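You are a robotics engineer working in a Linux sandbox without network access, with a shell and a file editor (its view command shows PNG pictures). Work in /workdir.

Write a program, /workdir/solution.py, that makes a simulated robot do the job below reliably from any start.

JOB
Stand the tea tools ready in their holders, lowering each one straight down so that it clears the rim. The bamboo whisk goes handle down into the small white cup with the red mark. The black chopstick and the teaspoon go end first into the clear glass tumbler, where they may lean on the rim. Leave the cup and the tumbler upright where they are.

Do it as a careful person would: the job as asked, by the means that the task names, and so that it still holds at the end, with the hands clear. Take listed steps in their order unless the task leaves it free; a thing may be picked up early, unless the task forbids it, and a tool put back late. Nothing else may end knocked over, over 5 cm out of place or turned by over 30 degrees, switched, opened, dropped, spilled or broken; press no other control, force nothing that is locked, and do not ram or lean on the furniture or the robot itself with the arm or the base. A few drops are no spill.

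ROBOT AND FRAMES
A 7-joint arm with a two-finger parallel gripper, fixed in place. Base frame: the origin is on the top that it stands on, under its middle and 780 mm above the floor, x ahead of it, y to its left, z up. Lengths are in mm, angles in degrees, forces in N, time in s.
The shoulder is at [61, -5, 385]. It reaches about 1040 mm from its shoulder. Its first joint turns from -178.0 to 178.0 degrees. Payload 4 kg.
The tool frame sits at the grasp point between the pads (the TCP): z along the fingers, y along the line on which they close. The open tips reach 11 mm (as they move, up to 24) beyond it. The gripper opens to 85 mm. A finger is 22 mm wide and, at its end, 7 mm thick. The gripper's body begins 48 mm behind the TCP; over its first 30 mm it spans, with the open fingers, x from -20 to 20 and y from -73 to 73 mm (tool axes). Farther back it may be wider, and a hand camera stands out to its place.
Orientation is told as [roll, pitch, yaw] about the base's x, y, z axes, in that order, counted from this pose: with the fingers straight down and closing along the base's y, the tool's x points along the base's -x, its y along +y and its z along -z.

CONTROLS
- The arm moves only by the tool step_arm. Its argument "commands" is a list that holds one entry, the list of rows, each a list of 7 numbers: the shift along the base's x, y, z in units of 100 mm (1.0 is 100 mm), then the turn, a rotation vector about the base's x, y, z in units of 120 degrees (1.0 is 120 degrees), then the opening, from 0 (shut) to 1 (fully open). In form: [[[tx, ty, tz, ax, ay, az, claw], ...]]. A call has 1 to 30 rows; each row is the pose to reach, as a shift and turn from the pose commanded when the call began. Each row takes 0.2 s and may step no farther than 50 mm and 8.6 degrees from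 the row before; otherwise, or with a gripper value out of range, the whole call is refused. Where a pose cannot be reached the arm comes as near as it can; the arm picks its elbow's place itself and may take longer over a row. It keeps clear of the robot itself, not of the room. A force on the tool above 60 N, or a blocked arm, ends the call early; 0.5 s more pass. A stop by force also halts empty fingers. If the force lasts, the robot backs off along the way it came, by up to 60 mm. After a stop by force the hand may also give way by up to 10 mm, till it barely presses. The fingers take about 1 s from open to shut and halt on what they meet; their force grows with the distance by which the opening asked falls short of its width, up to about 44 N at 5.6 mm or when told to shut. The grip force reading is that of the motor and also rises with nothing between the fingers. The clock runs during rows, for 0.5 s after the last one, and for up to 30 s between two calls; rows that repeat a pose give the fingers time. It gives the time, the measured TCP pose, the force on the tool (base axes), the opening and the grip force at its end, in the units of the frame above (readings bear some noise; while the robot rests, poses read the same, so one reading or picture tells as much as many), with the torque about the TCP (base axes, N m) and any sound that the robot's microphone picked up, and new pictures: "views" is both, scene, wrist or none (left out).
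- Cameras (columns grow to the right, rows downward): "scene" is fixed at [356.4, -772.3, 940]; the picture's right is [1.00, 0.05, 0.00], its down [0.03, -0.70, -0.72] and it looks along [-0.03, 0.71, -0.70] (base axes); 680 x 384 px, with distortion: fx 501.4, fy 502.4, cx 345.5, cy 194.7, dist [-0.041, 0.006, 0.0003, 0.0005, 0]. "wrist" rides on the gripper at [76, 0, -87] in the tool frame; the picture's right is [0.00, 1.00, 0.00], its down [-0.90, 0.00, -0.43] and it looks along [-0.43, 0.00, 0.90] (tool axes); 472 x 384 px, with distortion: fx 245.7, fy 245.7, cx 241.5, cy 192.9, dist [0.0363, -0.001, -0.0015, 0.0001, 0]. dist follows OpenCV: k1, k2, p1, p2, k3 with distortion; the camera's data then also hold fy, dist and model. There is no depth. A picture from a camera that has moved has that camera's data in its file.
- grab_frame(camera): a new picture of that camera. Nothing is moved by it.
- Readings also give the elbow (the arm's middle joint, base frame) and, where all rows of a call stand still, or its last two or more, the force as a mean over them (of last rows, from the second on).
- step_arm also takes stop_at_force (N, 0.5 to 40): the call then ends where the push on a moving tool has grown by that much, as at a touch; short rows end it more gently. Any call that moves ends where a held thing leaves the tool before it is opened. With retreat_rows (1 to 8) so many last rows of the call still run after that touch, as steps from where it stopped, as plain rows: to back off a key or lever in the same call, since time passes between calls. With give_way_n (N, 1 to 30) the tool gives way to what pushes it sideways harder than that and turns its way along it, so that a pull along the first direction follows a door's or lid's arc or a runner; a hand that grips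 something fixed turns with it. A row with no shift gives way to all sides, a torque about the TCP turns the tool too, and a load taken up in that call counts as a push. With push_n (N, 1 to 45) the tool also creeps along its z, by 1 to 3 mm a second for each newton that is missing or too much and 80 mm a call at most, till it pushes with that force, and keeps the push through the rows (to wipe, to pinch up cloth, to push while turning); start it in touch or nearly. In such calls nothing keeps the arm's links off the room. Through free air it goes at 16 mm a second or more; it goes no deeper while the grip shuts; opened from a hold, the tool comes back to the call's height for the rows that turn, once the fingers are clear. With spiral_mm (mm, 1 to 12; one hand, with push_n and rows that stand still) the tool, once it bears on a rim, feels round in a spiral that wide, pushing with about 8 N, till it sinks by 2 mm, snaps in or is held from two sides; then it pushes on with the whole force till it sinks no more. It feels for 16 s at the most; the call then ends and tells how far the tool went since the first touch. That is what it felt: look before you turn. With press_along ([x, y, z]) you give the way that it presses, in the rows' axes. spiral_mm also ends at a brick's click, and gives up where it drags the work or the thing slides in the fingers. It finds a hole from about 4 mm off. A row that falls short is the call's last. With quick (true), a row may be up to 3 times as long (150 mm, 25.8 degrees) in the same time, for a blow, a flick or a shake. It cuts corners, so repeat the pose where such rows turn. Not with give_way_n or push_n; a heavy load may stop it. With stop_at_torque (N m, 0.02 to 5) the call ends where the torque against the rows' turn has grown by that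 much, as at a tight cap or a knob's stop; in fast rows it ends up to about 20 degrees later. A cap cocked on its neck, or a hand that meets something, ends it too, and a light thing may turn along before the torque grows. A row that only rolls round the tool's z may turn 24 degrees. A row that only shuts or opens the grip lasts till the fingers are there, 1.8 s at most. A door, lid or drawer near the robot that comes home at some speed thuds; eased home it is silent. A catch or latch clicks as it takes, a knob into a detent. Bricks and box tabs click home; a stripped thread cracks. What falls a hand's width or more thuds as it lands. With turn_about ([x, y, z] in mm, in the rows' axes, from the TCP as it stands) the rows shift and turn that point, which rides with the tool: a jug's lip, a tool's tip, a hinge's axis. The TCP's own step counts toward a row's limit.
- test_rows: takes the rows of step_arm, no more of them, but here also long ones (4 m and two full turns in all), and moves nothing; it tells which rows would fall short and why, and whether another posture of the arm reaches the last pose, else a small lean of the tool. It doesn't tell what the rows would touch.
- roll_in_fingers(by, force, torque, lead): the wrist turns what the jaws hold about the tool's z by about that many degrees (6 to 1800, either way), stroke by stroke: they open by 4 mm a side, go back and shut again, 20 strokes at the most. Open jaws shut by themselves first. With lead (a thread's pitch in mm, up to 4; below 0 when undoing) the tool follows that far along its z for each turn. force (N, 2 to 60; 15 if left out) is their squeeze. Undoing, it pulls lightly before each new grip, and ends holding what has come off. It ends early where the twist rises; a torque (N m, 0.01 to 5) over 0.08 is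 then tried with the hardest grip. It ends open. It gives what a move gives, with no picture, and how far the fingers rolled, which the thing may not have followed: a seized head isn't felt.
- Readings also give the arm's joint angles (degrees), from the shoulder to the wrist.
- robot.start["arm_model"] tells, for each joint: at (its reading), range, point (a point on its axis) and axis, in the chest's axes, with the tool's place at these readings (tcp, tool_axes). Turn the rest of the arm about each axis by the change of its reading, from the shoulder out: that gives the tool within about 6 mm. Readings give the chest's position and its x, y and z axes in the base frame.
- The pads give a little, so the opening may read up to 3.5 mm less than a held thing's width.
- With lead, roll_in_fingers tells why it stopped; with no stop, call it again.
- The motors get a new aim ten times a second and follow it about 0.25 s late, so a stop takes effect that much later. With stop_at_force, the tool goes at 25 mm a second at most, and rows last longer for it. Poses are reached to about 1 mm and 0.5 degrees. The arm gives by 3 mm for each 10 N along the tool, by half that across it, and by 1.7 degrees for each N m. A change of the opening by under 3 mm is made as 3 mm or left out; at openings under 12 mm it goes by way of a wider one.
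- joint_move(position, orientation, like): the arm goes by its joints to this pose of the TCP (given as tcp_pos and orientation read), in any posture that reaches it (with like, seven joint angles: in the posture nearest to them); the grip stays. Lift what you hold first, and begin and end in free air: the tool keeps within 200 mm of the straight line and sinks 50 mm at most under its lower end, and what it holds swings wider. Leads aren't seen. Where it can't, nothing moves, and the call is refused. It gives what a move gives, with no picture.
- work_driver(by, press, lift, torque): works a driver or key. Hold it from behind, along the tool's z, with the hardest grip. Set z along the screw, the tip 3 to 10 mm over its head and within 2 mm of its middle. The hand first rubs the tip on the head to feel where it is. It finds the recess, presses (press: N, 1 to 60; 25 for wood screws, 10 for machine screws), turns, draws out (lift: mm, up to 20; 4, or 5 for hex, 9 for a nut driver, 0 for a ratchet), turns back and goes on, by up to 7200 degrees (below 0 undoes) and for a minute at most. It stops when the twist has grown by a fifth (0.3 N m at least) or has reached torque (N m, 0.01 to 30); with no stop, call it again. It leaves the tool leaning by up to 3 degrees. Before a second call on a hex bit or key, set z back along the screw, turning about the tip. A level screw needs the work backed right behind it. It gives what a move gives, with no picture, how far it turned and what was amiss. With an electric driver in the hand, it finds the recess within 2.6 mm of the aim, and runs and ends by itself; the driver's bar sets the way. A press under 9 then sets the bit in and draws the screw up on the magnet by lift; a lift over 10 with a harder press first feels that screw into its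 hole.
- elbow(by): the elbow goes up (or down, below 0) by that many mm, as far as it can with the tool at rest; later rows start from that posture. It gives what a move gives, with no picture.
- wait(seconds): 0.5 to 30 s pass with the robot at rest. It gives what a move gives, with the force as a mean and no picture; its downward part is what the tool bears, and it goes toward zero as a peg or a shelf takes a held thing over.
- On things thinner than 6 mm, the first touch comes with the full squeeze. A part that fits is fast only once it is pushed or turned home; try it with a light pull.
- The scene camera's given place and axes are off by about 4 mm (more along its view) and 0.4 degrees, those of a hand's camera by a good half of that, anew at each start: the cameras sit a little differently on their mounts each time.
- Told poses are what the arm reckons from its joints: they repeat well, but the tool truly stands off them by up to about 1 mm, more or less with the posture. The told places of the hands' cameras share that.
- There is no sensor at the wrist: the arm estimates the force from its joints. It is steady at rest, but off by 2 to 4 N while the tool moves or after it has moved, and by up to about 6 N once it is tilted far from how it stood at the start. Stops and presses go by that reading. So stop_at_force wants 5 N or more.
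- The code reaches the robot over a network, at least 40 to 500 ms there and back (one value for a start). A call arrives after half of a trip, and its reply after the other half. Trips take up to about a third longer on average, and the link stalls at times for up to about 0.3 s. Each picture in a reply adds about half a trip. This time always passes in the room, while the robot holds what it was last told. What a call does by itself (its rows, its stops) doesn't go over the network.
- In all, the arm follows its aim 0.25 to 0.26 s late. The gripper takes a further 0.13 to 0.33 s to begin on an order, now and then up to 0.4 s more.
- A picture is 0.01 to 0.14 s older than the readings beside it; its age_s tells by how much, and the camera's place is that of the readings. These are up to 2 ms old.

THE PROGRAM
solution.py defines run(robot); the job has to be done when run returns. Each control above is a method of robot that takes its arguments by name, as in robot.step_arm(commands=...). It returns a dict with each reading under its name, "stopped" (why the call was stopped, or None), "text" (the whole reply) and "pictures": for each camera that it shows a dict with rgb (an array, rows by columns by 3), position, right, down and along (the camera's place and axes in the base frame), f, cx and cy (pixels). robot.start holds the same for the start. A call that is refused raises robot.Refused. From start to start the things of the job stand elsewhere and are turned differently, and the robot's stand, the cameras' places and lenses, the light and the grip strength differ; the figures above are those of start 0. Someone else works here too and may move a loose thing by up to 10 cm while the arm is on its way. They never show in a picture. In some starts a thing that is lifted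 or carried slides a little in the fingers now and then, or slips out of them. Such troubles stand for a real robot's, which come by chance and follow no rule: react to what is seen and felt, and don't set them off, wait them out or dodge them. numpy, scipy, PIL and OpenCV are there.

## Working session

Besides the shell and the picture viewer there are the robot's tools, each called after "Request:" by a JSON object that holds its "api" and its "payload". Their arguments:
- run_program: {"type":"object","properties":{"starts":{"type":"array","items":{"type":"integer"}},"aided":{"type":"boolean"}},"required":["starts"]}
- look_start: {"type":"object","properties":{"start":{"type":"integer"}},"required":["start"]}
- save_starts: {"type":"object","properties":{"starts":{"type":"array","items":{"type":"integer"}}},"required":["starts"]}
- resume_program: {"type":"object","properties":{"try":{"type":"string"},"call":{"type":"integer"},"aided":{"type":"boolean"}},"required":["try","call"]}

Start 0 reads:
time: 0.0
tcp_pos: [436.3, 216.3, 265.1]
orientation: [0.0, 0.0, 0.0]
contact_force: [0.0, 0.0, 0.0]
torque: [0.0, 0.0, 0.0]
opening: 85.2
gripper_force: 0.1
joint angles: [11.8, 28.4, -25.9, 100.5, 14.8, 54.5, 136.4]
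elbow: [254.8, 35.1, 756.1]
chest position: [0.2, 0.1, 384.7]
chest axes: [[1.0, 0.0002, 0.0], [-0.0002, 1.0, 0.0], [0.0, 0.0, 1.0]]
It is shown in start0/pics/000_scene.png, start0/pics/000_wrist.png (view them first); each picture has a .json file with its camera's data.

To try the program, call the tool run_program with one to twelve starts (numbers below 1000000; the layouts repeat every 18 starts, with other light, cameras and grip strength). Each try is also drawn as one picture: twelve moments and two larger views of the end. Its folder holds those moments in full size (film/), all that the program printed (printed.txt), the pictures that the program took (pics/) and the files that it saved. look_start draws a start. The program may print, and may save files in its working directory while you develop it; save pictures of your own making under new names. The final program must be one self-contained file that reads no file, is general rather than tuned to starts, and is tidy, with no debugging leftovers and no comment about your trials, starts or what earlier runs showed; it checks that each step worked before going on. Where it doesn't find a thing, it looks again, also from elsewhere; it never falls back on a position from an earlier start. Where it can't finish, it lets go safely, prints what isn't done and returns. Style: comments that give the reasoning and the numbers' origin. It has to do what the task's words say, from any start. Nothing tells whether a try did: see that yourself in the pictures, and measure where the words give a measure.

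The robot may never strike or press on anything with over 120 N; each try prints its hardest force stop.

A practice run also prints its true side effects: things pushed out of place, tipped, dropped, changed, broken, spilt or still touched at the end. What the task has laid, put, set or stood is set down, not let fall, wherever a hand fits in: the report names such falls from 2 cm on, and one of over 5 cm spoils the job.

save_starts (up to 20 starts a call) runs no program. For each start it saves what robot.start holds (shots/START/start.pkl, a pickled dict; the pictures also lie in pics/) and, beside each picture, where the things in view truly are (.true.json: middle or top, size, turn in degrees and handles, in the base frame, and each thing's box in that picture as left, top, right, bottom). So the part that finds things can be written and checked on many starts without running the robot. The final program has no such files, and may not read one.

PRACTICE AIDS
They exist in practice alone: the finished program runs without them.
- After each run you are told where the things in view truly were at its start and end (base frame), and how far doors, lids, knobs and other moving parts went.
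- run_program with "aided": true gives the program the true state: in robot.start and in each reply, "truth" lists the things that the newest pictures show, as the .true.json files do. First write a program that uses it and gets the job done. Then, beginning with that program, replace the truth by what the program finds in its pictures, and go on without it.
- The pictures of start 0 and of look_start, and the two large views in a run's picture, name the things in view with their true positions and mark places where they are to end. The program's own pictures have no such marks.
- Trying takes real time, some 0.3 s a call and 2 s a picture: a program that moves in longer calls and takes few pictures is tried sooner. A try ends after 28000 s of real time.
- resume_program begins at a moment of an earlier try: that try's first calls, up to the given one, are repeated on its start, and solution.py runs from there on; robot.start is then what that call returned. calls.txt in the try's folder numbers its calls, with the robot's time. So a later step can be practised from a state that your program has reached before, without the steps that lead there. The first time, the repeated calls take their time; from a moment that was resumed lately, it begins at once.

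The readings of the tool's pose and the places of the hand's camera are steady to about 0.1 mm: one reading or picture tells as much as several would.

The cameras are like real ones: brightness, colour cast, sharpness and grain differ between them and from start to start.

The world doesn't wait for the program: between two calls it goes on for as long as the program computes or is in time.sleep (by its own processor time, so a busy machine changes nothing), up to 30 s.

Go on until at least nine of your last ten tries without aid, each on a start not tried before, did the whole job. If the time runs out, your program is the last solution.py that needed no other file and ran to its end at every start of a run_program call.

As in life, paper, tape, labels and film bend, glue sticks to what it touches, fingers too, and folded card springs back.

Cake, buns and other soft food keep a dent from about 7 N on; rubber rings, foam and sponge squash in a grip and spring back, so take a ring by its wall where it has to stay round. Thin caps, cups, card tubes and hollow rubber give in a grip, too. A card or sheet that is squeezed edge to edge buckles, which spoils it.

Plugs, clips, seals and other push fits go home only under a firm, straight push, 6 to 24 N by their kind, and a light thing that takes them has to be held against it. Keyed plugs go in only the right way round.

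```bash
cd /workdir && ls -laR . | head -50 && cat start0/pics/*.json; nproc; free -g; python3 -c "import cv2, numpy, scipy; print(cv2.__version__, numpy.__version__, scipy.__version__)"; pip list 2>/dev/null
```

```text
.:
total 16
drwxr-xr-x  4 agent agent 4096 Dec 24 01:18 .
drwxr-xr-x 22 root  root  4096 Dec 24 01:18 ..
drwxr-xr-x  2 agent agent 4096 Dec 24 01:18 pics
drwxr-xr-x  3 agent agent 4096 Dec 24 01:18 start0

./pics:
total 8
drwxr-xr-x 2 agent agent 4096 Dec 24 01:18 .
drwxr-xr-x 4 agent agent 4096 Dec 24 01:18 ..

./start0:
total 12
drwxr-xr-x 3 agent agent 4096 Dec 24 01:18 .
drwxr-xr-x 4 agent agent 4096 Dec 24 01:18 ..
drwxr-xr-x 2 agent agent 4096 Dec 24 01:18 pics

./start0/pics:
total 648
drwxr-xr-x 2 agent agent   4096 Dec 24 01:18 .
drwxr-xr-x 3 agent agent   4096 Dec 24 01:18 ..
-rw-r--r-- 1 agent agent    271 Jan  1  1970 000_scene.json
-rw-r--r-- 1 agent agent 363734 Jan  1  1970 000_scene.png
-rw-r--r-- 1 agent agent    270 Jan  1  1970 000_wrist.json
-rw-r--r-- 1 agent agent 278907 Jan  1  1970 000_wrist.png
{"position": [356.4, -772.3, 940.0], "right": [0.9989, 0.0474, 0.0], "down": [0.0331, -0.6979, -0.7154], "along": [-0.0339, 0.7146, -0.6987], "f": 501.4, "cx": 345.5, "cy": 194.7, "fy": 502.4, "dist": [-0.041, 0.006, 0.0003, 0.0005, 0], "model": "radial", "age_s": 0.046}{"position": [359.6, 215.5, 351.9], "right": [-0.0005, 1.0, 0.0017], "down": [0.9026, -0.0003, 0.4305], "along": [0.4305, 0.0018, -0.9026], "f": 245.7, "cx": 241.5, "cy": 192.9, "fy": 245.7, "dist": [0.0363, -0.001, -0.0015, 0.0001, 0], "model": "radial", "age_s": 0.04}2
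               total        used        free      shared  buff/cache   available
Mem:               3           0           3           0           0           3
Swap:              0           0           0
4.12.0 2.3.5 1.16.1
```

View /workdir/start0/pics/000_scene.png

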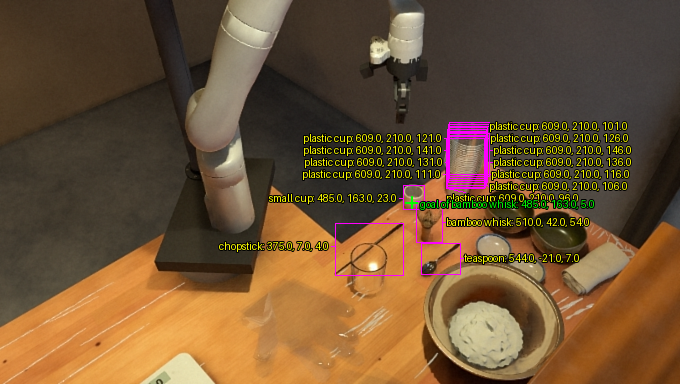

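View /workdir/start0/pics/000_wrist.png

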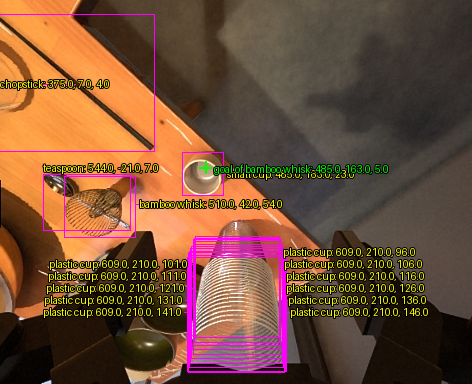

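Request:
{"api": "save_starts", "payload": {"starts": [0,1,2,3,4,5,6,7,8,9,10,11,12,13,14,15,16,17]}}

```text
shots/0: start.pkl, pics/000_scene.true.json, pics/000_wrist.true.json
shots/1: start.pkl, pics/000_scene.true.json, pics/000_wrist.true.json
shots/2: start.pkl, pics/000_scene.true.json, pics/000_wrist.true.json
shots/3: start.pkl, pics/000_scene.true.json, pics/000_wrist.true.json
shots/4: start.pkl, pics/000_scene.true.json, pics/000_wrist.true.json
shots/5: start.pkl, pics/000_scene.true.json, pics/000_wrist.true.json
shots/6: start.pkl, pics/000_scene.true.json, pics/000_wrist.true.json
shots/7: start.pkl, pics/000_scene.true.json, pics/000_wrist.true.json
shots/8: start.pkl, pics/000_scene.true.json, pics/000_wrist.true.json
shots/9: start.pkl, pics/000_scene.true.json, pics/000_wrist.true.json
shots/10: start.pkl, pics/000_scene.true.json, pics/000_wrist.true.json
shots/11: start.pkl, pics/000_scene.true.json, pics/000_wrist.true.json
shots/12: start.pkl, pics/000_scene.true.json, pics/000_wrist.true.json
shots/13: start.pkl, pics/000_scene.true.json, pics/000_wrist.true.json
shots/14: start.pkl, pics/000_scene.true.json, pics/000_wrist.true.json
shots/15: start.pkl, pics/000_scene.true.json, pics/000_wrist.true.json
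shots/16: start.pkl, pics/000_scene.true.json, pics/000_wrist.true.json
shots/17: start.pkl, pics/000_scene.true.json, pics/000_wrist.true.json
```

```bash
cd /workdir && mkdir -p dev && cat > dev/dump.py <<'E'
import pickle,json,numpy as np,cv2
for s in range(18):
    d=pickle.load(open(f'shots/{s}/start.pkl','rb'))
    print(s,d['tcp_pos'],d['orientation'],d['joint angles'],d['chest position'],d['pictures']['scene']['position'],d['pictures']['scene']['along'],d['pictures']['scene']['f'],d['pictures']['wrist']['f'],d['pictures']['wrist']['rgb'].shape,d['pictures']['scene']['rgb'].shape)
    seen=set()
    for c in ('scene','wrist'):
        for t in json.load(open(f'shots/{s}/pics/000_{c}.true.json'))['things']:
            if t['name'] in seen: continue
            seen.add(t['name'])
            print('    ',{k:v for k,v in t.items() if k not in('box',)})
E
python3 dev/dump.py
python3 - <<'E'
import pickle,cv2,numpy as np
for g in range(3):
    ims=[]
    for s in range(g*6,g*6+6):
        d=pickle.load(open(f'/workdir/shots/{s}/start.pkl','rb'))
        ims.append(d['pictures']['scene']['rgb'][:,:,::-1])
    cv2.imwrite(f'/workdir/dev/m{g}.png',np.vstack([np.hstack(ims[i:i+2]) for i in (0,2,4)]))
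d=pickle.load(open(f'/workdir/shots/0/start.pkl','rb'))
cv2.imwrite('/workdir/dev/s0.png',cv2.resize(d['pictures']['scene']['rgb'][100:384,280:680,::-1],None,fx=4,fy=4,interpolation=cv2.INTER_CUBIC))
cv2.imwrite('/workdir/dev/w0.png',cv2.resize(d['pictures']['wrist']['rgb'][:,:,::-1],None,fx=3,fy=3,interpolation=cv2.INTER_CUBIC))
E
```

```text
0 [436.3, 216.3, 265.1] [0.0, 0.0, 0.0] [11.8, 28.4, -25.9, 100.5, 14.8, 54.5, 136.4] [0.2, 0.1, 384.7] [ 356.4 -772.3  940. ] [-0.0339  0.7146 -0.6987] 501.4 245.7 (384, 472, 3) (384, 680, 3)
     {'name': 'bamboo whisk', 'centre': [510.0, 42.0, 54.0], 'size': [58.0, 58.0, 108.0], 'yaw': 111.0, 'tilt': 0, 'foot_top_z': [0.0, 108.0]}
     {'name': 'sake cup', 'top': [485.0, 163.0, 5.0], 'size': [32.0, 32.0], 'yaw': 129.0}
     {'name': 'teaspoon', 'centre': [544.0, -21.0, 7.0], 'size': [140.0, 29.0, 14.0], 'yaw': -135.0, 'tilt': 0, 'foot_top_z': [0.0, 14.0], 'handles': [[558.0, -7.0, 7.0]]}
     {'name': 'chopstick', 'centre': [375.0, 7.0, 4.0], 'size': [230.0, 7.0, 7.0], 'yaw': -135.0, 'tilt': 0, 'foot_top_z': [0.0, 7.0]}
     {'name': 'plastic cup', 'centre': [609.0, 210.0, 146.0], 'size': [98.0, 98.0, 105.0], 'yaw': -135.0, 'tilt': 0, 'foot_top_z': [93.0, 198.0]}
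     {'name': 'small cup', 'centre': [485.0, 163.0, 23.0], 'size': [52.0, 51.0, 45.0], 'yaw': 129.0, 'tilt': 0, 'foot_top_z': [0.0, 45.0]}
1 [426.0, -345.8, 289.7] [-0.1, 0.0, 0.0] [-39.1, 32.0, 7.0, 85.1, -4.1, 63.2, -133.0] [0.1, -0.0, 384.7] [493.6 535.9 614.1] [-0.228  -0.7383 -0.6348] 423.0 245.7 (384, 472, 3) (384, 680, 3)
     {'name': 'bamboo whisk', 'centre': [508.0, 6.0, 54.0], 'size': [58.0, 58.0, 108.0], 'yaw': 150.0, 'tilt': 0, 'foot_top_z': [0.0, 108.0]}
     {'name': 'sake cup', 'top': [450.0, 135.0, 5.0], 'size': [32.0, 32.0], 'yaw': 134.0}
     {'name': 'teaspoon', 'centre': [460.0, -57.0, 7.0], 'size': [140.0, 29.0, 14.0], 'yaw': -37.0, 'tilt': 0, 'foot_top_z': [0.0, 14.0], 'handles': [[445.0, -46.0, 7.0]]}
     {'name': 'tumbler', 'top': [370.0, -190.0, 12.0], 'size': [49.0, 49.0], 'yaw': -141.0}
     {'name': 'chopstick', 'centre': [339.0, -28.0, 4.0], 'size': [230.0, 7.0, 7.0], 'yaw': -135.0, 'tilt': 0, 'foot_top_z': [0.0, 7.0]}
     {'name': 'steel mixing bowl', 'centre': [578.0, -266.0, 49.0], 'size': [270.0, 270.0, 98.0], 'yaw': -135.0, 'tilt': 0, 'foot_top_z': [0.0, 98.0]}
     {'name': 'plastic glove', 'centre': [390.0, -473.0, 1.0], 'corners': [[411.0, -614.0, 6.0], [543.0, -454.0, 6.0], [354.0, -334.0, 0.0], [237.0, -448.0, 1.0]], 'top_z': 7.0, 'own_corners': [[354.0, -334.0, 0.0], [237.0, -448.0, 1.0], [411.0, -614.0, 6.0], [544.0, -462.0, 6.0]], 'lies_open': 1.0}
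     {'name': 'kettle lid', 'centre': [173.0, -676.0, 215.0], 'handles': [[185.0, -664.0, 238.0]], 'moves': 'turns', 'axis': [0.71, -0.71, 0.0], 'pivot': [132.0, -717.0, 215.0], 'now': -0.0, 'shut_open': [0.0, 82.0]}
2 [353.9, 238.7, 293.1] [0.0, 0.0, 0.0] [27.5, 18.0, -14.6, 108.4, 5.5, 54.3, 135.4] [0.1, -0.1, 384.6] [1062.9 -150.2  782. ] [-0.6164  0.2269 -0.754 ] 401.1 245.7 (384, 472, 3) (384, 680, 3)
     {'name': 'bamboo whisk', 'centre': [512.0, 68.0, 54.0], 'size': [58.0, 58.0, 108.0], 'yaw': 44.0, 'tilt': 0, 'foot_top_z': [0.0, 108.0]}
     {'name': 'sake cup', 'top': [833.0, 115.0, 5.0], 'size': [32.0, 32.0], 'yaw': -12.0}
     {'name': 'teaspoon', 'centre': [458.0, -29.0, 7.0], 'size': [140.0, 29.0, 14.0], 'yaw': 170.0, 'tilt': 0, 'foot_top_z': [0.0, 14.0], 'handles': [[477.0, -32.0, 7.0]]}
     {'name': 'chopstick', 'centre': [339.0, -28.0, 4.0], 'size': [230.0, 7.0, 7.0], 'yaw': -135.0, 'tilt': 0, 'foot_top_z': [0.0, 7.0]}
     {'name': 'plastic cup', 'centre': [574.0, 175.0, 146.0], 'size': [98.0, 98.0, 105.0], 'yaw': -135.0, 'tilt': 0, 'foot_top_z': [93.0, 198.0]}
3 [483.1, 62.2, 306.5] [0.0, 0.0, 0.0] [-32.2, 37.6, -65.8, 97.1, 36.5, 69.7, 137.4] [0.1, 0.2, 385.0] [1.0582e+03 5.0000e-01 7.6550e+02] [-0.6722  0.138  -0.7274] 454.9 245.7 (384, 472, 3) (384, 680, 3)
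     {'name': 'bamboo whisk', 'centre': [497.0, 46.0, 54.0], 'size': [58.0, 58.0, 108.0], 'yaw': 41.0, 'tilt': 0, 'foot_top_z': [0.0, 108.0]}
     {'name': 'sake cup', 'top': [738.0, 274.0, 5.0], 'size': [32.0, 32.0], 'yaw': 154.0}
     {'name': 'teaspoon', 'centre': [474.0, -53.0, 7.0], 'size': [140.0, 29.0, 14.0], 'yaw': 122.0, 'tilt': 0, 'foot_top_z': [0.0, 14.0], 'handles': [[485.0, -70.0, 7.0]]}
     {'name': 'chopstick', 'centre': [368.0, 21.0, 4.0], 'size': [230.0, 7.0, 7.0], 'yaw': -130.0, 'tilt': 0, 'foot_top_z': [0.0, 7.0]}
     {'name': 'plastic cup', 'centre': [609.0, 210.0, 146.0], 'size': [98.0, 98.0, 105.0], 'yaw': -135.0, 'tilt': 0, 'foot_top_z': [93.0, 198.0]}
4 [284.4, -463.1, 287.7] [0.0, 0.0, 0.0] [-62.2, 33.5, 3.4, 82.7, -2.1, 63.9, -114.0] [0.0, 0.1, 384.9] [923.6  53.  712.4] [-0.6303 -0.347  -0.6945] 450.9 245.7 (384, 472, 3) (384, 680, 3)
     {'name': 'bamboo whisk', 'centre': [382.0, -269.0, 54.0], 'size': [58.0, 58.0, 108.0], 'yaw': 6.0, 'tilt': 0, 'foot_top_z': [0.0, 108.0]}
     {'name': 'sake cup', 'top': [669.0, -316.0, 5.0], 'size': [32.0, 32.0], 'yaw': -92.0}
     {'name': 'teaspoon', 'centre': [320.0, -400.0, 7.0], 'size': [140.0, 29.0, 14.0], 'yaw': -180.0, 'tilt': 0, 'foot_top_z': [0.0, 14.0], 'handles': [[339.0, -400.0, 7.0]]}
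     {'name': 'chopstick', 'centre': [133.0, -211.0, 4.0], 'size': [230.0, 7.0, 7.0], 'yaw': 78.0, 'tilt': 0, 'foot_top_z': [0.0, 7.0]}
     {'name': 'steel mixing bowl', 'centre': [220.0, -597.0, 49.0], 'size': [270.0, 270.0, 98.0], 'yaw': -180.0, 'tilt': 0, 'foot_top_z': [0.0, 98.0]}
     {'name': 'small dish', 'centre': [425.0, -471.0, 12.0], 'size': [84.0, 82.0, 25.0], 'yaw': -110.0, 'tilt': 0, 'foot_top_z': [0.0, 25.0]}
     {'name': 'tumbler', 'centre': [260.0, -286.0, 46.0], 'size': [80.0, 78.0, 92.0], 'yaw': 174.0, 'tilt': 0, 'foot_top_z': [0.0, 92.0]}
     {'name': 'plastic cup', 'centre': [529.0, -282.0, 146.0], 'size': [98.0, 98.0, 105.0], 'yaw': 180.0, 'tilt': 0, 'foot_top_z': [93.0, 198.0]}
     {'name': 'tea bowl', 'centre': [534.0, -436.0, 30.0], 'size': [120.0, 124.0, 59.0], 'yaw': -180.0, 'tilt': 0, 'foot_top_z': [0.0, 59.0]}
5 [414.0, -298.8, 325.2] [0.0, 0.0, 0.0] [-33.2, 24.9, 10.5, 90.1, -4.8, 65.4, -135.3] [-0.0, -0.1, 384.8] [ 167.2 -516.7  770.7] [ 0.2295  0.6641 -0.7116] 426.1 245.7 (384, 472, 3) (384, 680, 3)
     {'name': 'bamboo whisk', 'centre': [477.0, 96.0, 54.0], 'size': [58.0, 58.0, 108.0], 'yaw': -159.0, 'tilt': 0, 'foot_top_z': [0.0, 108.0]}
     {'name': 'sake cup', 'top': [721.0, 217.0, 5.0], 'size': [32.0, 32.0], 'yaw': -90.0}
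     {'name': 'teaspoon', 'centre': [426.0, -112.0, 7.0], 'size': [140.0, 29.0, 14.0], 'yaw': -45.0, 'tilt': 0, 'foot_top_z': [0.0, 14.0], 'handles': [[412.0, -98.0, 7.0]]}
     {'name': 'tumbler', 'top': [355.0, -155.0, 12.0], 'size': [49.0, 49.0], 'yaw': 126.0}
     {'name': 'chopstick', 'centre': [342.0, -58.0, 4.0], 'size': [230.0, 7.0, 7.0], 'yaw': -135.0, 'tilt': 0, 'foot_top_z': [0.0, 7.0]}
     {'name': 'steel mixing bowl', 'centre': [578.0, -266.0, 49.0], 'size': [270.0, 270.0, 98.0], 'yaw': -135.0, 'tilt': 0, 'foot_top_z': [0.0, 98.0]}
     {'name': 'plastic glove', 'centre': [383.0, -472.0, 0.0], 'corners': [[428.0, -613.0, 0.0], [546.0, -433.0, 0.0], [289.0, -340.0, 0.0], [223.0, -484.0, 1.0]], 'top_z': 1.0, 'own_corners': [[289.0, -340.0, 0.0], [223.0, -484.0, 1.0], [421.0, -616.0, 0.0], [548.0, -442.0, 0.0]], 'lies_open': 1.0}
6 [424.4, -340.2, 275.0] [-0.1, -0.1, 0.0] [-40.5, 32.2, 4.3, 87.6, -2.7, 60.2, -134.5] [0.0, -0.1, 384.9] [ 983.3 -279.5  768.3] [-0.6055  0.3389 -0.7201] 493.6 245.7 (384, 472, 3) (384, 680, 3)
     {'name': 'bamboo whisk', 'centre': [479.0, 9.0, 54.0], 'size': [58.0, 58.0, 108.0], 'yaw': -19.0, 'tilt': 0, 'foot_top_z': [0.0, 108.0]}
     {'name': 'sake cup', 'top': [765.0, 174.0, 5.0], 'size': [32.0, 32.0], 'yaw': -88.0}
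     {'name': 'teaspoon', 'centre': [416.0, -73.0, 7.0], 'size': [140.0, 29.0, 14.0], 'yaw': -42.0, 'tilt': 0, 'foot_top_z': [0.0, 14.0], 'handles': [[401.0, -61.0, 7.0]]}
     {'name': 'chopstick', 'centre': [337.0, -2.0, 4.0], 'size': [230.0, 7.0, 7.0], 'yaw': -142.0, 'tilt': 0, 'foot_top_z': [0.0, 7.0]}
     {'name': 'steel mixing bowl', 'centre': [578.0, -266.0, 49.0], 'size': [270.0, 270.0, 98.0], 'yaw': -135.0, 'tilt': 0, 'foot_top_z': [0.0, 98.0]}
     {'name': 'plastic glove', 'centre': [390.0, -473.0, 1.0], 'corners': [[411.0, -614.0, 6.0], [543.0, -454.0, 6.0], [354.0, -334.0, 0.0], [237.0, -448.0, 1.0]], 'top_z': 7.0, 'own_corners': [[354.0, -334.0, 0.0], [237.0, -448.0, 1.0], [411.0, -614.0, 6.0], [544.0, -462.0, 6.0]], 'lies_open': 1.0}
     {'name': 'tumbler', 'centre': [357.0, -155.0, 46.0], 'size': [80.0, 78.0, 92.0], 'yaw': -66.0, 'tilt': 0, 'foot_top_z': [0.0, 92.0]}
7 [543.8, -13.5, 263.2] [0.0, -0.1, 0.0] [-33.9, 44.2, -56.7, 90.2, 39.2, 67.2, 149.0] [0.2, -0.0, 384.8] [218.7 762.6 596.3] [ 0.2773 -0.8058 -0.5232] 501.4 245.7 (384, 472, 3) (384, 680, 3)
     {'name': 'bamboo whisk', 'centre': [526.0, 109.0, 54.0], 'size': [58.0, 58.0, 108.0], 'yaw': -101.0, 'tilt': 0, 'foot_top_z': [0.0, 108.0]}
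     {'name': 'sake cup', 'top': [649.0, 310.0, 5.0], 'size': [32.0, 32.0], 'yaw': -45.0}
     {'name': 'teaspoon', 'centre': [544.0, -21.0, 7.0], 'size': [140.0, 29.0, 14.0], 'yaw': -135.0, 'tilt': 0, 'foot_top_z': [0.0, 14.0], 'handles': [[558.0, -7.0, 7.0]]}
     {'name': 'tumbler', 'top': [392.0, -126.0, 12.0], 'size': [49.0, 49.0], 'yaw': 73.0}
     {'name': 'chopstick', 'centre': [375.0, 7.0, 4.0], 'size': [230.0, 7.0, 7.0], 'yaw': -135.0, 'tilt': 0, 'foot_top_z': [0.0, 7.0]}
     {'name': 'plastic cup', 'centre': [609.0, 210.0, 146.0], 'size': [98.0, 98.0, 105.0], 'yaw': -135.0, 'tilt': 0, 'foot_top_z': [93.0, 198.0]}
     {'name': 'small dish', 'centre': [669.0, 3.0, 12.0], 'size': [84.0, 82.0, 25.0], 'yaw': -65.0, 'tilt': 0, 'foot_top_z': [0.0, 25.0]}
8 [465.4, 192.2, 331.9] [0.0, -0.1, 0.0] [-0.9, 28.1, -39.6, 91.0, 18.9, 67.8, 137.5] [0.2, -0.1, 384.9] [ 461.7 -650.7  647.1] [-0.1223  0.786  -0.6061] 463.8 245.7 (384, 472, 3) (384, 680, 3)
     {'name': 'bamboo whisk', 'centre': [499.0, 101.0, 54.0], 'size': [58.0, 58.0, 108.0], 'yaw': 94.0, 'tilt': 0, 'foot_top_z': [0.0, 108.0]}
     {'name': 'sake cup', 'top': [700.0, 256.0, 5.0], 'size': [32.0, 32.0], 'yaw': 24.0}
     {'name': 'teaspoon', 'centre': [509.0, -56.0, 7.0], 'size': [140.0, 29.0, 14.0], 'yaw': -135.0, 'tilt': 0, 'foot_top_z': [0.0, 14.0], 'handles': [[523.0, -43.0, 7.0]]}
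     {'name': 'chopstick', 'centre': [325.0, -6.0, 4.0], 'size': [230.0, 7.0, 7.0], 'yaw': 38.0, 'tilt': 0, 'foot_top_z': [0.0, 7.0]}
     {'name': 'plastic cup', 'centre': [574.0, 175.0, 146.0], 'size': [98.0, 98.0, 105.0], 'yaw': -135.0, 'tilt': 0, 'foot_top_z': [93.0, 198.0]}
9 [517.4, -166.8, 301.2] [0.0, -0.1, 0.0] [5.8, 33.3, 42.1, 88.5, -23.6, 67.3, -139.2] [-0.1, 0.1, 384.6] [ 196.6 -406.5  823.7] [ 0.2298  0.5848 -0.7779] 426.8 245.7 (384, 472, 3) (384, 680, 3)
     {'name': 'bamboo whisk', 'centre': [491.0, 108.0, 54.0], 'size': [58.0, 58.0, 108.0], 'yaw': -26.0, 'tilt': 0, 'foot_top_z': [0.0, 108.0]}
     {'name': 'sake cup', 'top': [740.0, 213.0, 5.0], 'size': [32.0, 32.0], 'yaw': -145.0}
     {'name': 'teaspoon', 'centre': [502.0, -14.0, 7.0], 'size': [140.0, 29.0, 14.0], 'yaw': -122.0, 'tilt': 0, 'foot_top_z': [0.0, 14.0], 'handles': [[512.0, 2.0, 7.0]]}
     {'name': 'tumbler', 'top': [405.0, -119.0, 12.0], 'size': [49.0, 49.0], 'yaw': 149.0}
     {'name': 'chopstick', 'centre': [339.0, -28.0, 4.0], 'size': [230.0, 7.0, 7.0], 'yaw': -135.0, 'tilt': 0, 'foot_top_z': [0.0, 7.0]}
     {'name': 'steel mixing bowl', 'centre': [578.0, -266.0, 49.0], 'size': [270.0, 270.0, 98.0], 'yaw': -135.0, 'tilt': 0, 'foot_top_z': [0.0, 98.0]}
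     {'name': 'small dish', 'centre': [633.0, -33.0, 12.0], 'size': [84.0, 82.0, 25.0], 'yaw': -65.0, 'tilt': 0, 'foot_top_z': [0.0, 25.0]}
     {'name': 'plastic cup', 'centre': [574.0, 175.0, 146.0], 'size': [98.0, 98.0, 105.0], 'yaw': -135.0, 'tilt': 0, 'foot_top_z': [93.0, 198.0]}
     {'name': 'tea bowl', 'centre': [685.0, 69.0, 30.0], 'size': [120.0, 124.0, 59.0], 'yaw': -135.0, 'tilt': 0, 'foot_top_z': [0.0, 59.0]}
10 [548.1, -83.0, 229.9] [0.0, -0.1, 0.1] [16.8, 40.7, 44.0, 92.7, -31.6, 59.6, -143.3] [0.2, -0.0, 384.8] [524.4 611.1 759.7] [-0.1074 -0.6501 -0.7522] 426.3 245.7 (384, 472, 3) (384, 680, 3)
     {'name': 'bamboo whisk', 'centre': [502.0, 69.0, 54.0], 'size': [58.0, 58.0, 108.0], 'yaw': 107.0, 'tilt': 0, 'foot_top_z': [0.0, 108.0]}
     {'name': 'sake cup', 'top': [667.0, 243.0, 5.0], 'size': [32.0, 32.0], 'yaw': -68.0}
     {'name': 'teaspoon', 'centre': [529.0, -11.0, 7.0], 'size': [140.0, 29.0, 14.0], 'yaw': 44.0, 'tilt': 0, 'foot_top_z': [0.0, 14.0], 'handles': [[515.0, -25.0, 7.0]]}
     {'name': 'chopstick', 'centre': [340.0, -9.0, 4.0], 'size': [230.0, 7.0, 7.0], 'yaw': -131.0, 'tilt': 0, 'foot_top_z': [0.0, 7.0]}
     {'name': 'small dish', 'centre': [633.0, -33.0, 12.0], 'size': [84.0, 82.0, 25.0], 'yaw': -65.0, 'tilt': 0, 'foot_top_z': [0.0, 25.0]}
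     {'name': 'tumbler', 'centre': [393.0, -103.0, 46.0], 'size': [80.0, 78.0, 92.0], 'yaw': 134.0, 'tilt': 0, 'foot_top_z': [0.0, 92.0]}
     {'name': 'steel mixing bowl', 'centre': [578.0, -266.0, 49.0], 'size': [270.0, 270.0, 98.0], 'yaw': -135.0, 'tilt': 0, 'foot_top_z': [0.0, 98.0]}
     {'name': 'plastic cup', 'centre': [574.0, 175.0, 146.0], 'size': [98.0, 98.0, 105.0], 'yaw': -135.0, 'tilt': 0, 'foot_top_z': [93.0, 198.0]}
     {'name': 'tea bowl', 'centre': [685.0, 69.0, 30.0], 'size': [120.0, 124.0, 59.0], 'yaw': -135.0, 'tilt': 0, 'foot_top_z': [0.0, 59.0]}
11 [349.1, -316.0, 275.7] [0.0, 0.0, 0.0] [-44.1, 24.1, 5.1, 101.6, -2.6, 54.4, -129.7] [-0.1, -0.1, 385.0] [ 928.  -503.2 1116. ] [-0.4173  0.4587 -0.7845] 501.4 245.7 (384, 472, 3) (384, 680, 3)
     {'name': 'bamboo whisk', 'centre': [454.0, 99.0, 54.0], 'size': [58.0, 58.0, 108.0], 'yaw': 107.0, 'tilt': 0, 'foot_top_z': [0.0, 108.0]}
     {'name': 'sake cup', 'top': [734.0, 195.0, 5.0], 'size': [32.0, 32.0], 'yaw': 3.0}
     {'name': 'teaspoon', 'centre': [477.0, -41.0, 7.0], 'size': [140.0, 29.0, 14.0], 'yaw': -117.0, 'tilt': 0, 'foot_top_z': [0.0, 14.0], 'handles': [[485.0, -24.0, 7.0]]}
     {'name': 'chopstick', 'centre': [310.0, -20.0, 4.0], 'size': [230.0, 7.0, 7.0], 'yaw': 55.0, 'tilt': 0, 'foot_top_z': [0.0, 7.0]}
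     {'name': 'tumbler', 'centre': [369.0, -154.0, 46.0], 'size': [80.0, 78.0, 92.0], 'yaw': 140.0, 'tilt': 0, 'foot_top_z': [0.0, 92.0]}
     {'name': 'plastic glove', 'centre': [383.0, -472.0, 0.0], 'corners': [[428.0, -613.0, 0.0], [546.0, -433.0, 0.0], [289.0, -340.0, 0.0], [223.0, -484.0, 1.0]], 'top_z': 1.0, 'own_corners': [[289.0, -340.0, 0.0], [223.0, -484.0, 1.0], [421.0, -616.0, 0.0], [548.0, -442.0, 0.0]], 'lies_open': 1.0}
     {'name': 'steel mixing bowl', 'centre': [578.0, -266.0, 49.0], 'size': [270.0, 270.0, 98.0], 'yaw': -135.0, 'tilt': 0, 'foot_top_z': [0.0, 98.0]}
     {'name': 'kettle lid', 'centre': [173.0, -676.0, 215.0], 'handles': [[185.0, -664.0, 238.0]], 'moves': 'turns', 'axis': [0.71, -0.71, 0.0], 'pivot': [132.0, -717.0, 215.0], 'now': -0.0, 'shut_open': [0.0, 82.0]}
12 [490.9, 122.4, 230.8] [0.0, 0.0, 0.0] [-12.1, 37.9, -43.3, 100.0, 31.1, 54.7, 136.3] [0.0, -0.0, 384.8] [ 293.9 -562.   639.2] [ 0.0907  0.7768 -0.6231] 424.3 245.7 (384, 472, 3) (384, 680, 3)
     {'name': 'bamboo whisk', 'centre': [518.0, 35.0, 54.0], 'size': [58.0, 58.0, 108.0], 'yaw': 128.0, 'tilt': 0, 'foot_top_z': [0.0, 108.0]}
     {'name': 'sake cup', 'top': [670.0, 247.0, 5.0], 'size': [32.0, 32.0], 'yaw': 121.0}
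     {'name': 'teaspoon', 'centre': [473.0, -108.0, 7.0], 'size': [140.0, 29.0, 14.0], 'yaw': -122.0, 'tilt': 0, 'foot_top_z': [0.0, 14.0], 'handles': [[483.0, -92.0, 7.0]]}
     {'name': 'chopstick', 'centre': [320.0, 5.0, 4.0], 'size': [230.0, 7.0, 7.0], 'yaw': -132.0, 'tilt': 0, 'foot_top_z': [0.0, 7.0]}
     {'name': 'plastic cup', 'centre': [574.0, 175.0, 146.0], 'size': [98.0, 98.0, 105.0], 'yaw': -135.0, 'tilt': 0, 'foot_top_z': [93.0, 198.0]}
13 [354.5, 259.6, 277.0] [0.0, 0.1, 0.1] [31.6, 20.9, -12.6, 107.4, 5.6, 52.4, 133.2] [-0.0, 0.0, 384.8] [1049.5  122.3  825.8] [-0.6183  0.148  -0.7719] 501.4 245.7 (384, 472, 3) (384, 680, 3)
     {'name': 'bamboo whisk', 'centre': [673.0, 214.0, 54.0], 'size': [58.0, 58.0, 108.0], 'yaw': 53.0, 'tilt': 0, 'foot_top_z': [0.0, 108.0]}
     {'name': 'sake cup', 'top': [746.0, 419.0, 5.0], 'size': [32.0, 32.0], 'yaw': -32.0}
     {'name': 'teaspoon', 'centre': [583.0, 185.0, 7.0], 'size': [140.0, 29.0, 14.0], 'yaw': 155.0, 'tilt': 0, 'foot_top_z': [0.0, 14.0], 'handles': [[601.0, 177.0, 7.0]]}
     {'name': 'chopstick', 'centre': [424.0, 33.0, 4.0], 'size': [230.0, 7.0, 7.0], 'yaw': -45.0, 'tilt': 0, 'foot_top_z': [0.0, 7.0]}
     {'name': 'tumbler', 'centre': [470.0, 109.0, 46.0], 'size': [80.0, 78.0, 92.0], 'yaw': -7.0, 'tilt': 0, 'foot_top_z': [0.0, 92.0]}
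     {'name': 'plastic cup', 'centre': [715.0, 317.0, 146.0], 'size': [98.0, 98.0, 105.0], 'yaw': -135.0, 'tilt': 0, 'foot_top_z': [93.0, 198.0]}
14 [323.5, 331.0, 281.9] [0.0, 0.0, 0.1] [44.6, 23.7, -9.2, 101.5, 4.5, 55.2, 124.4] [0.1, -0.2, 384.9] [ 363.  -628.2  617.5] [-0.0201  0.8108 -0.5849] 442.0 245.7 (384, 472, 3) (384, 680, 3)
     {'name': 'bamboo whisk', 'centre': [499.0, 81.0, 54.0], 'size': [58.0, 58.0, 108.0], 'yaw': -126.0, 'tilt': 0, 'foot_top_z': [0.0, 108.0]}
     {'name': 'sake cup', 'top': [672.0, 269.0, 5.0], 'size': [32.0, 32.0], 'yaw': 163.0}
     {'name': 'teaspoon', 'centre': [474.0, -23.0, 7.0], 'size': [140.0, 29.0, 14.0], 'yaw': -66.0, 'tilt': 0, 'foot_top_z': [0.0, 14.0], 'handles': [[467.0, -6.0, 7.0]]}
     {'name': 'chopstick', 'centre': [339.0, -28.0, 4.0], 'size': [230.0, 7.0, 7.0], 'yaw': -135.0, 'tilt': 0, 'foot_top_z': [0.0, 7.0]}
     {'name': 'plastic cup', 'centre': [574.0, 175.0, 146.0], 'size': [98.0, 98.0, 105.0], 'yaw': -135.0, 'tilt': 0, 'foot_top_z': [93.0, 198.0]}
15 [423.0, 381.3, 233.9] [0.0, 0.0, 0.0] [43.9, 38.8, -4.0, 84.1, 3.0, 57.2, 131.3] [-0.0, -0.2, 384.8] [ 670.7 -504.7  699.8] [-0.3216  0.6703 -0.6687] 501.4 245.7 (384, 472, 3) (384, 680, 3)
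     {'name': 'bamboo whisk', 'centre': [441.0, -27.0, 54.0], 'size': [58.0, 58.0, 108.0], 'yaw': 1.0, 'tilt': 0, 'foot_top_z': [0.0, 108.0]}
     {'name': 'sake cup', 'top': [692.0, 253.0, 5.0], 'size': [32.0, 32.0], 'yaw': -119.0}
     {'name': 'teaspoon', 'centre': [509.0, -56.0, 7.0], 'size': [140.0, 29.0, 14.0], 'yaw': -135.0, 'tilt': 0, 'foot_top_z': [0.0, 14.0], 'handles': [[523.0, -43.0, 7.0]]}
     {'name': 'chopstick', 'centre': [339.0, -28.0, 4.0], 'size': [230.0, 7.0, 7.0], 'yaw': -135.0, 'tilt': 0, 'foot_top_z': [0.0, 7.0]}
     {'name': 'plastic cup', 'centre': [574.0, 175.0, 146.0], 'size': [98.0, 98.0, 105.0], 'yaw': -135.0, 'tilt': 0, 'foot_top_z': [93.0, 198.0]}
16 [560.2, -28.6, 274.6] [0.0, -0.1, 0.0] [26.4, 39.6, 51.0, 88.2, -32.4, 67.8, -149.4] [0.1, 0.0, 384.7] [507.4 708.3 699.8] [-0.0921 -0.7339 -0.673 ] 404.7 245.7 (384, 472, 3) (384, 680, 3)
     {'name': 'bamboo whisk', 'centre': [503.0, 99.0, 54.0], 'size': [58.0, 58.0, 108.0], 'yaw': 3.0, 'tilt': 0, 'foot_top_z': [0.0, 108.0]}
     {'name': 'sake cup', 'top': [640.0, 301.0, 5.0], 'size': [32.0, 32.0], 'yaw': -44.0}
     {'name': 'teaspoon', 'centre': [451.0, -42.0, 7.0], 'size': [140.0, 29.0, 14.0], 'yaw': -24.0, 'tilt': 0, 'foot_top_z': [0.0, 14.0], 'handles': [[433.0, -34.0, 7.0]]}
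     {'name': 'tumbler', 'top': [350.0, -151.0, 12.0], 'size': [49.0, 49.0], 'yaw': 60.0}
     {'name': 'chopstick', 'centre': [339.0, -28.0, 4.0], 'size': [230.0, 7.0, 7.0], 'yaw': -135.0, 'tilt': 0, 'foot_top_z': [0.0, 7.0]}
     {'name': 'plastic cup', 'centre': [574.0, 175.0, 146.0], 'size': [98.0, 98.0, 105.0], 'yaw': -135.0, 'tilt': 0, 'foot_top_z': [93.0, 198.0]}
     {'name': 'small dish', 'centre': [633.0, -33.0, 12.0], 'size': [84.0, 82.0, 25.0], 'yaw': -65.0, 'tilt': 0, 'foot_top_z': [0.0, 25.0]}
17 [413.5, 352.5, 273.8] [0.0, 0.0, 0.0] [39.1, 33.1, -9.1, 87.0, 5.7, 60.4, 130.5] [0.1, -0.1, 384.7] [910.5 148.9 875.9] [-0.5654 -0.0086 -0.8247] 422.7 245.7 (384, 472, 3) (384, 680, 3)
     {'name': 'bamboo whisk', 'centre': [510.0, 39.0, 54.0], 'size': [58.0, 58.0, 108.0], 'yaw': 21.0, 'tilt': 0, 'foot_top_z': [0.0, 108.0]}
     {'name': 'sake cup', 'top': [667.0, 348.0, 5.0], 'size': [32.0, 32.0], 'yaw': -36.0}
     {'name': 'teaspoon', 'centre': [544.0, -21.0, 7.0], 'size': [140.0, 29.0, 14.0], 'yaw': -135.0, 'tilt': 0, 'foot_top_z': [0.0, 14.0], 'handles': [[558.0, -7.0, 7.0]]}
     {'name': 'chopstick', 'centre': [375.0, 7.0, 4.0], 'size': [230.0, 7.0, 7.0], 'yaw': -135.0, 'tilt': 0, 'foot_top_z': [0.0, 7.0]}
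     {'name': 'plastic cup', 'centre': [609.0, 210.0, 146.0], 'size': [98.0, 98.0, 105.0], 'yaw': -135.0, 'tilt': 0, 'foot_top_z': [93.0, 198.0]}
```

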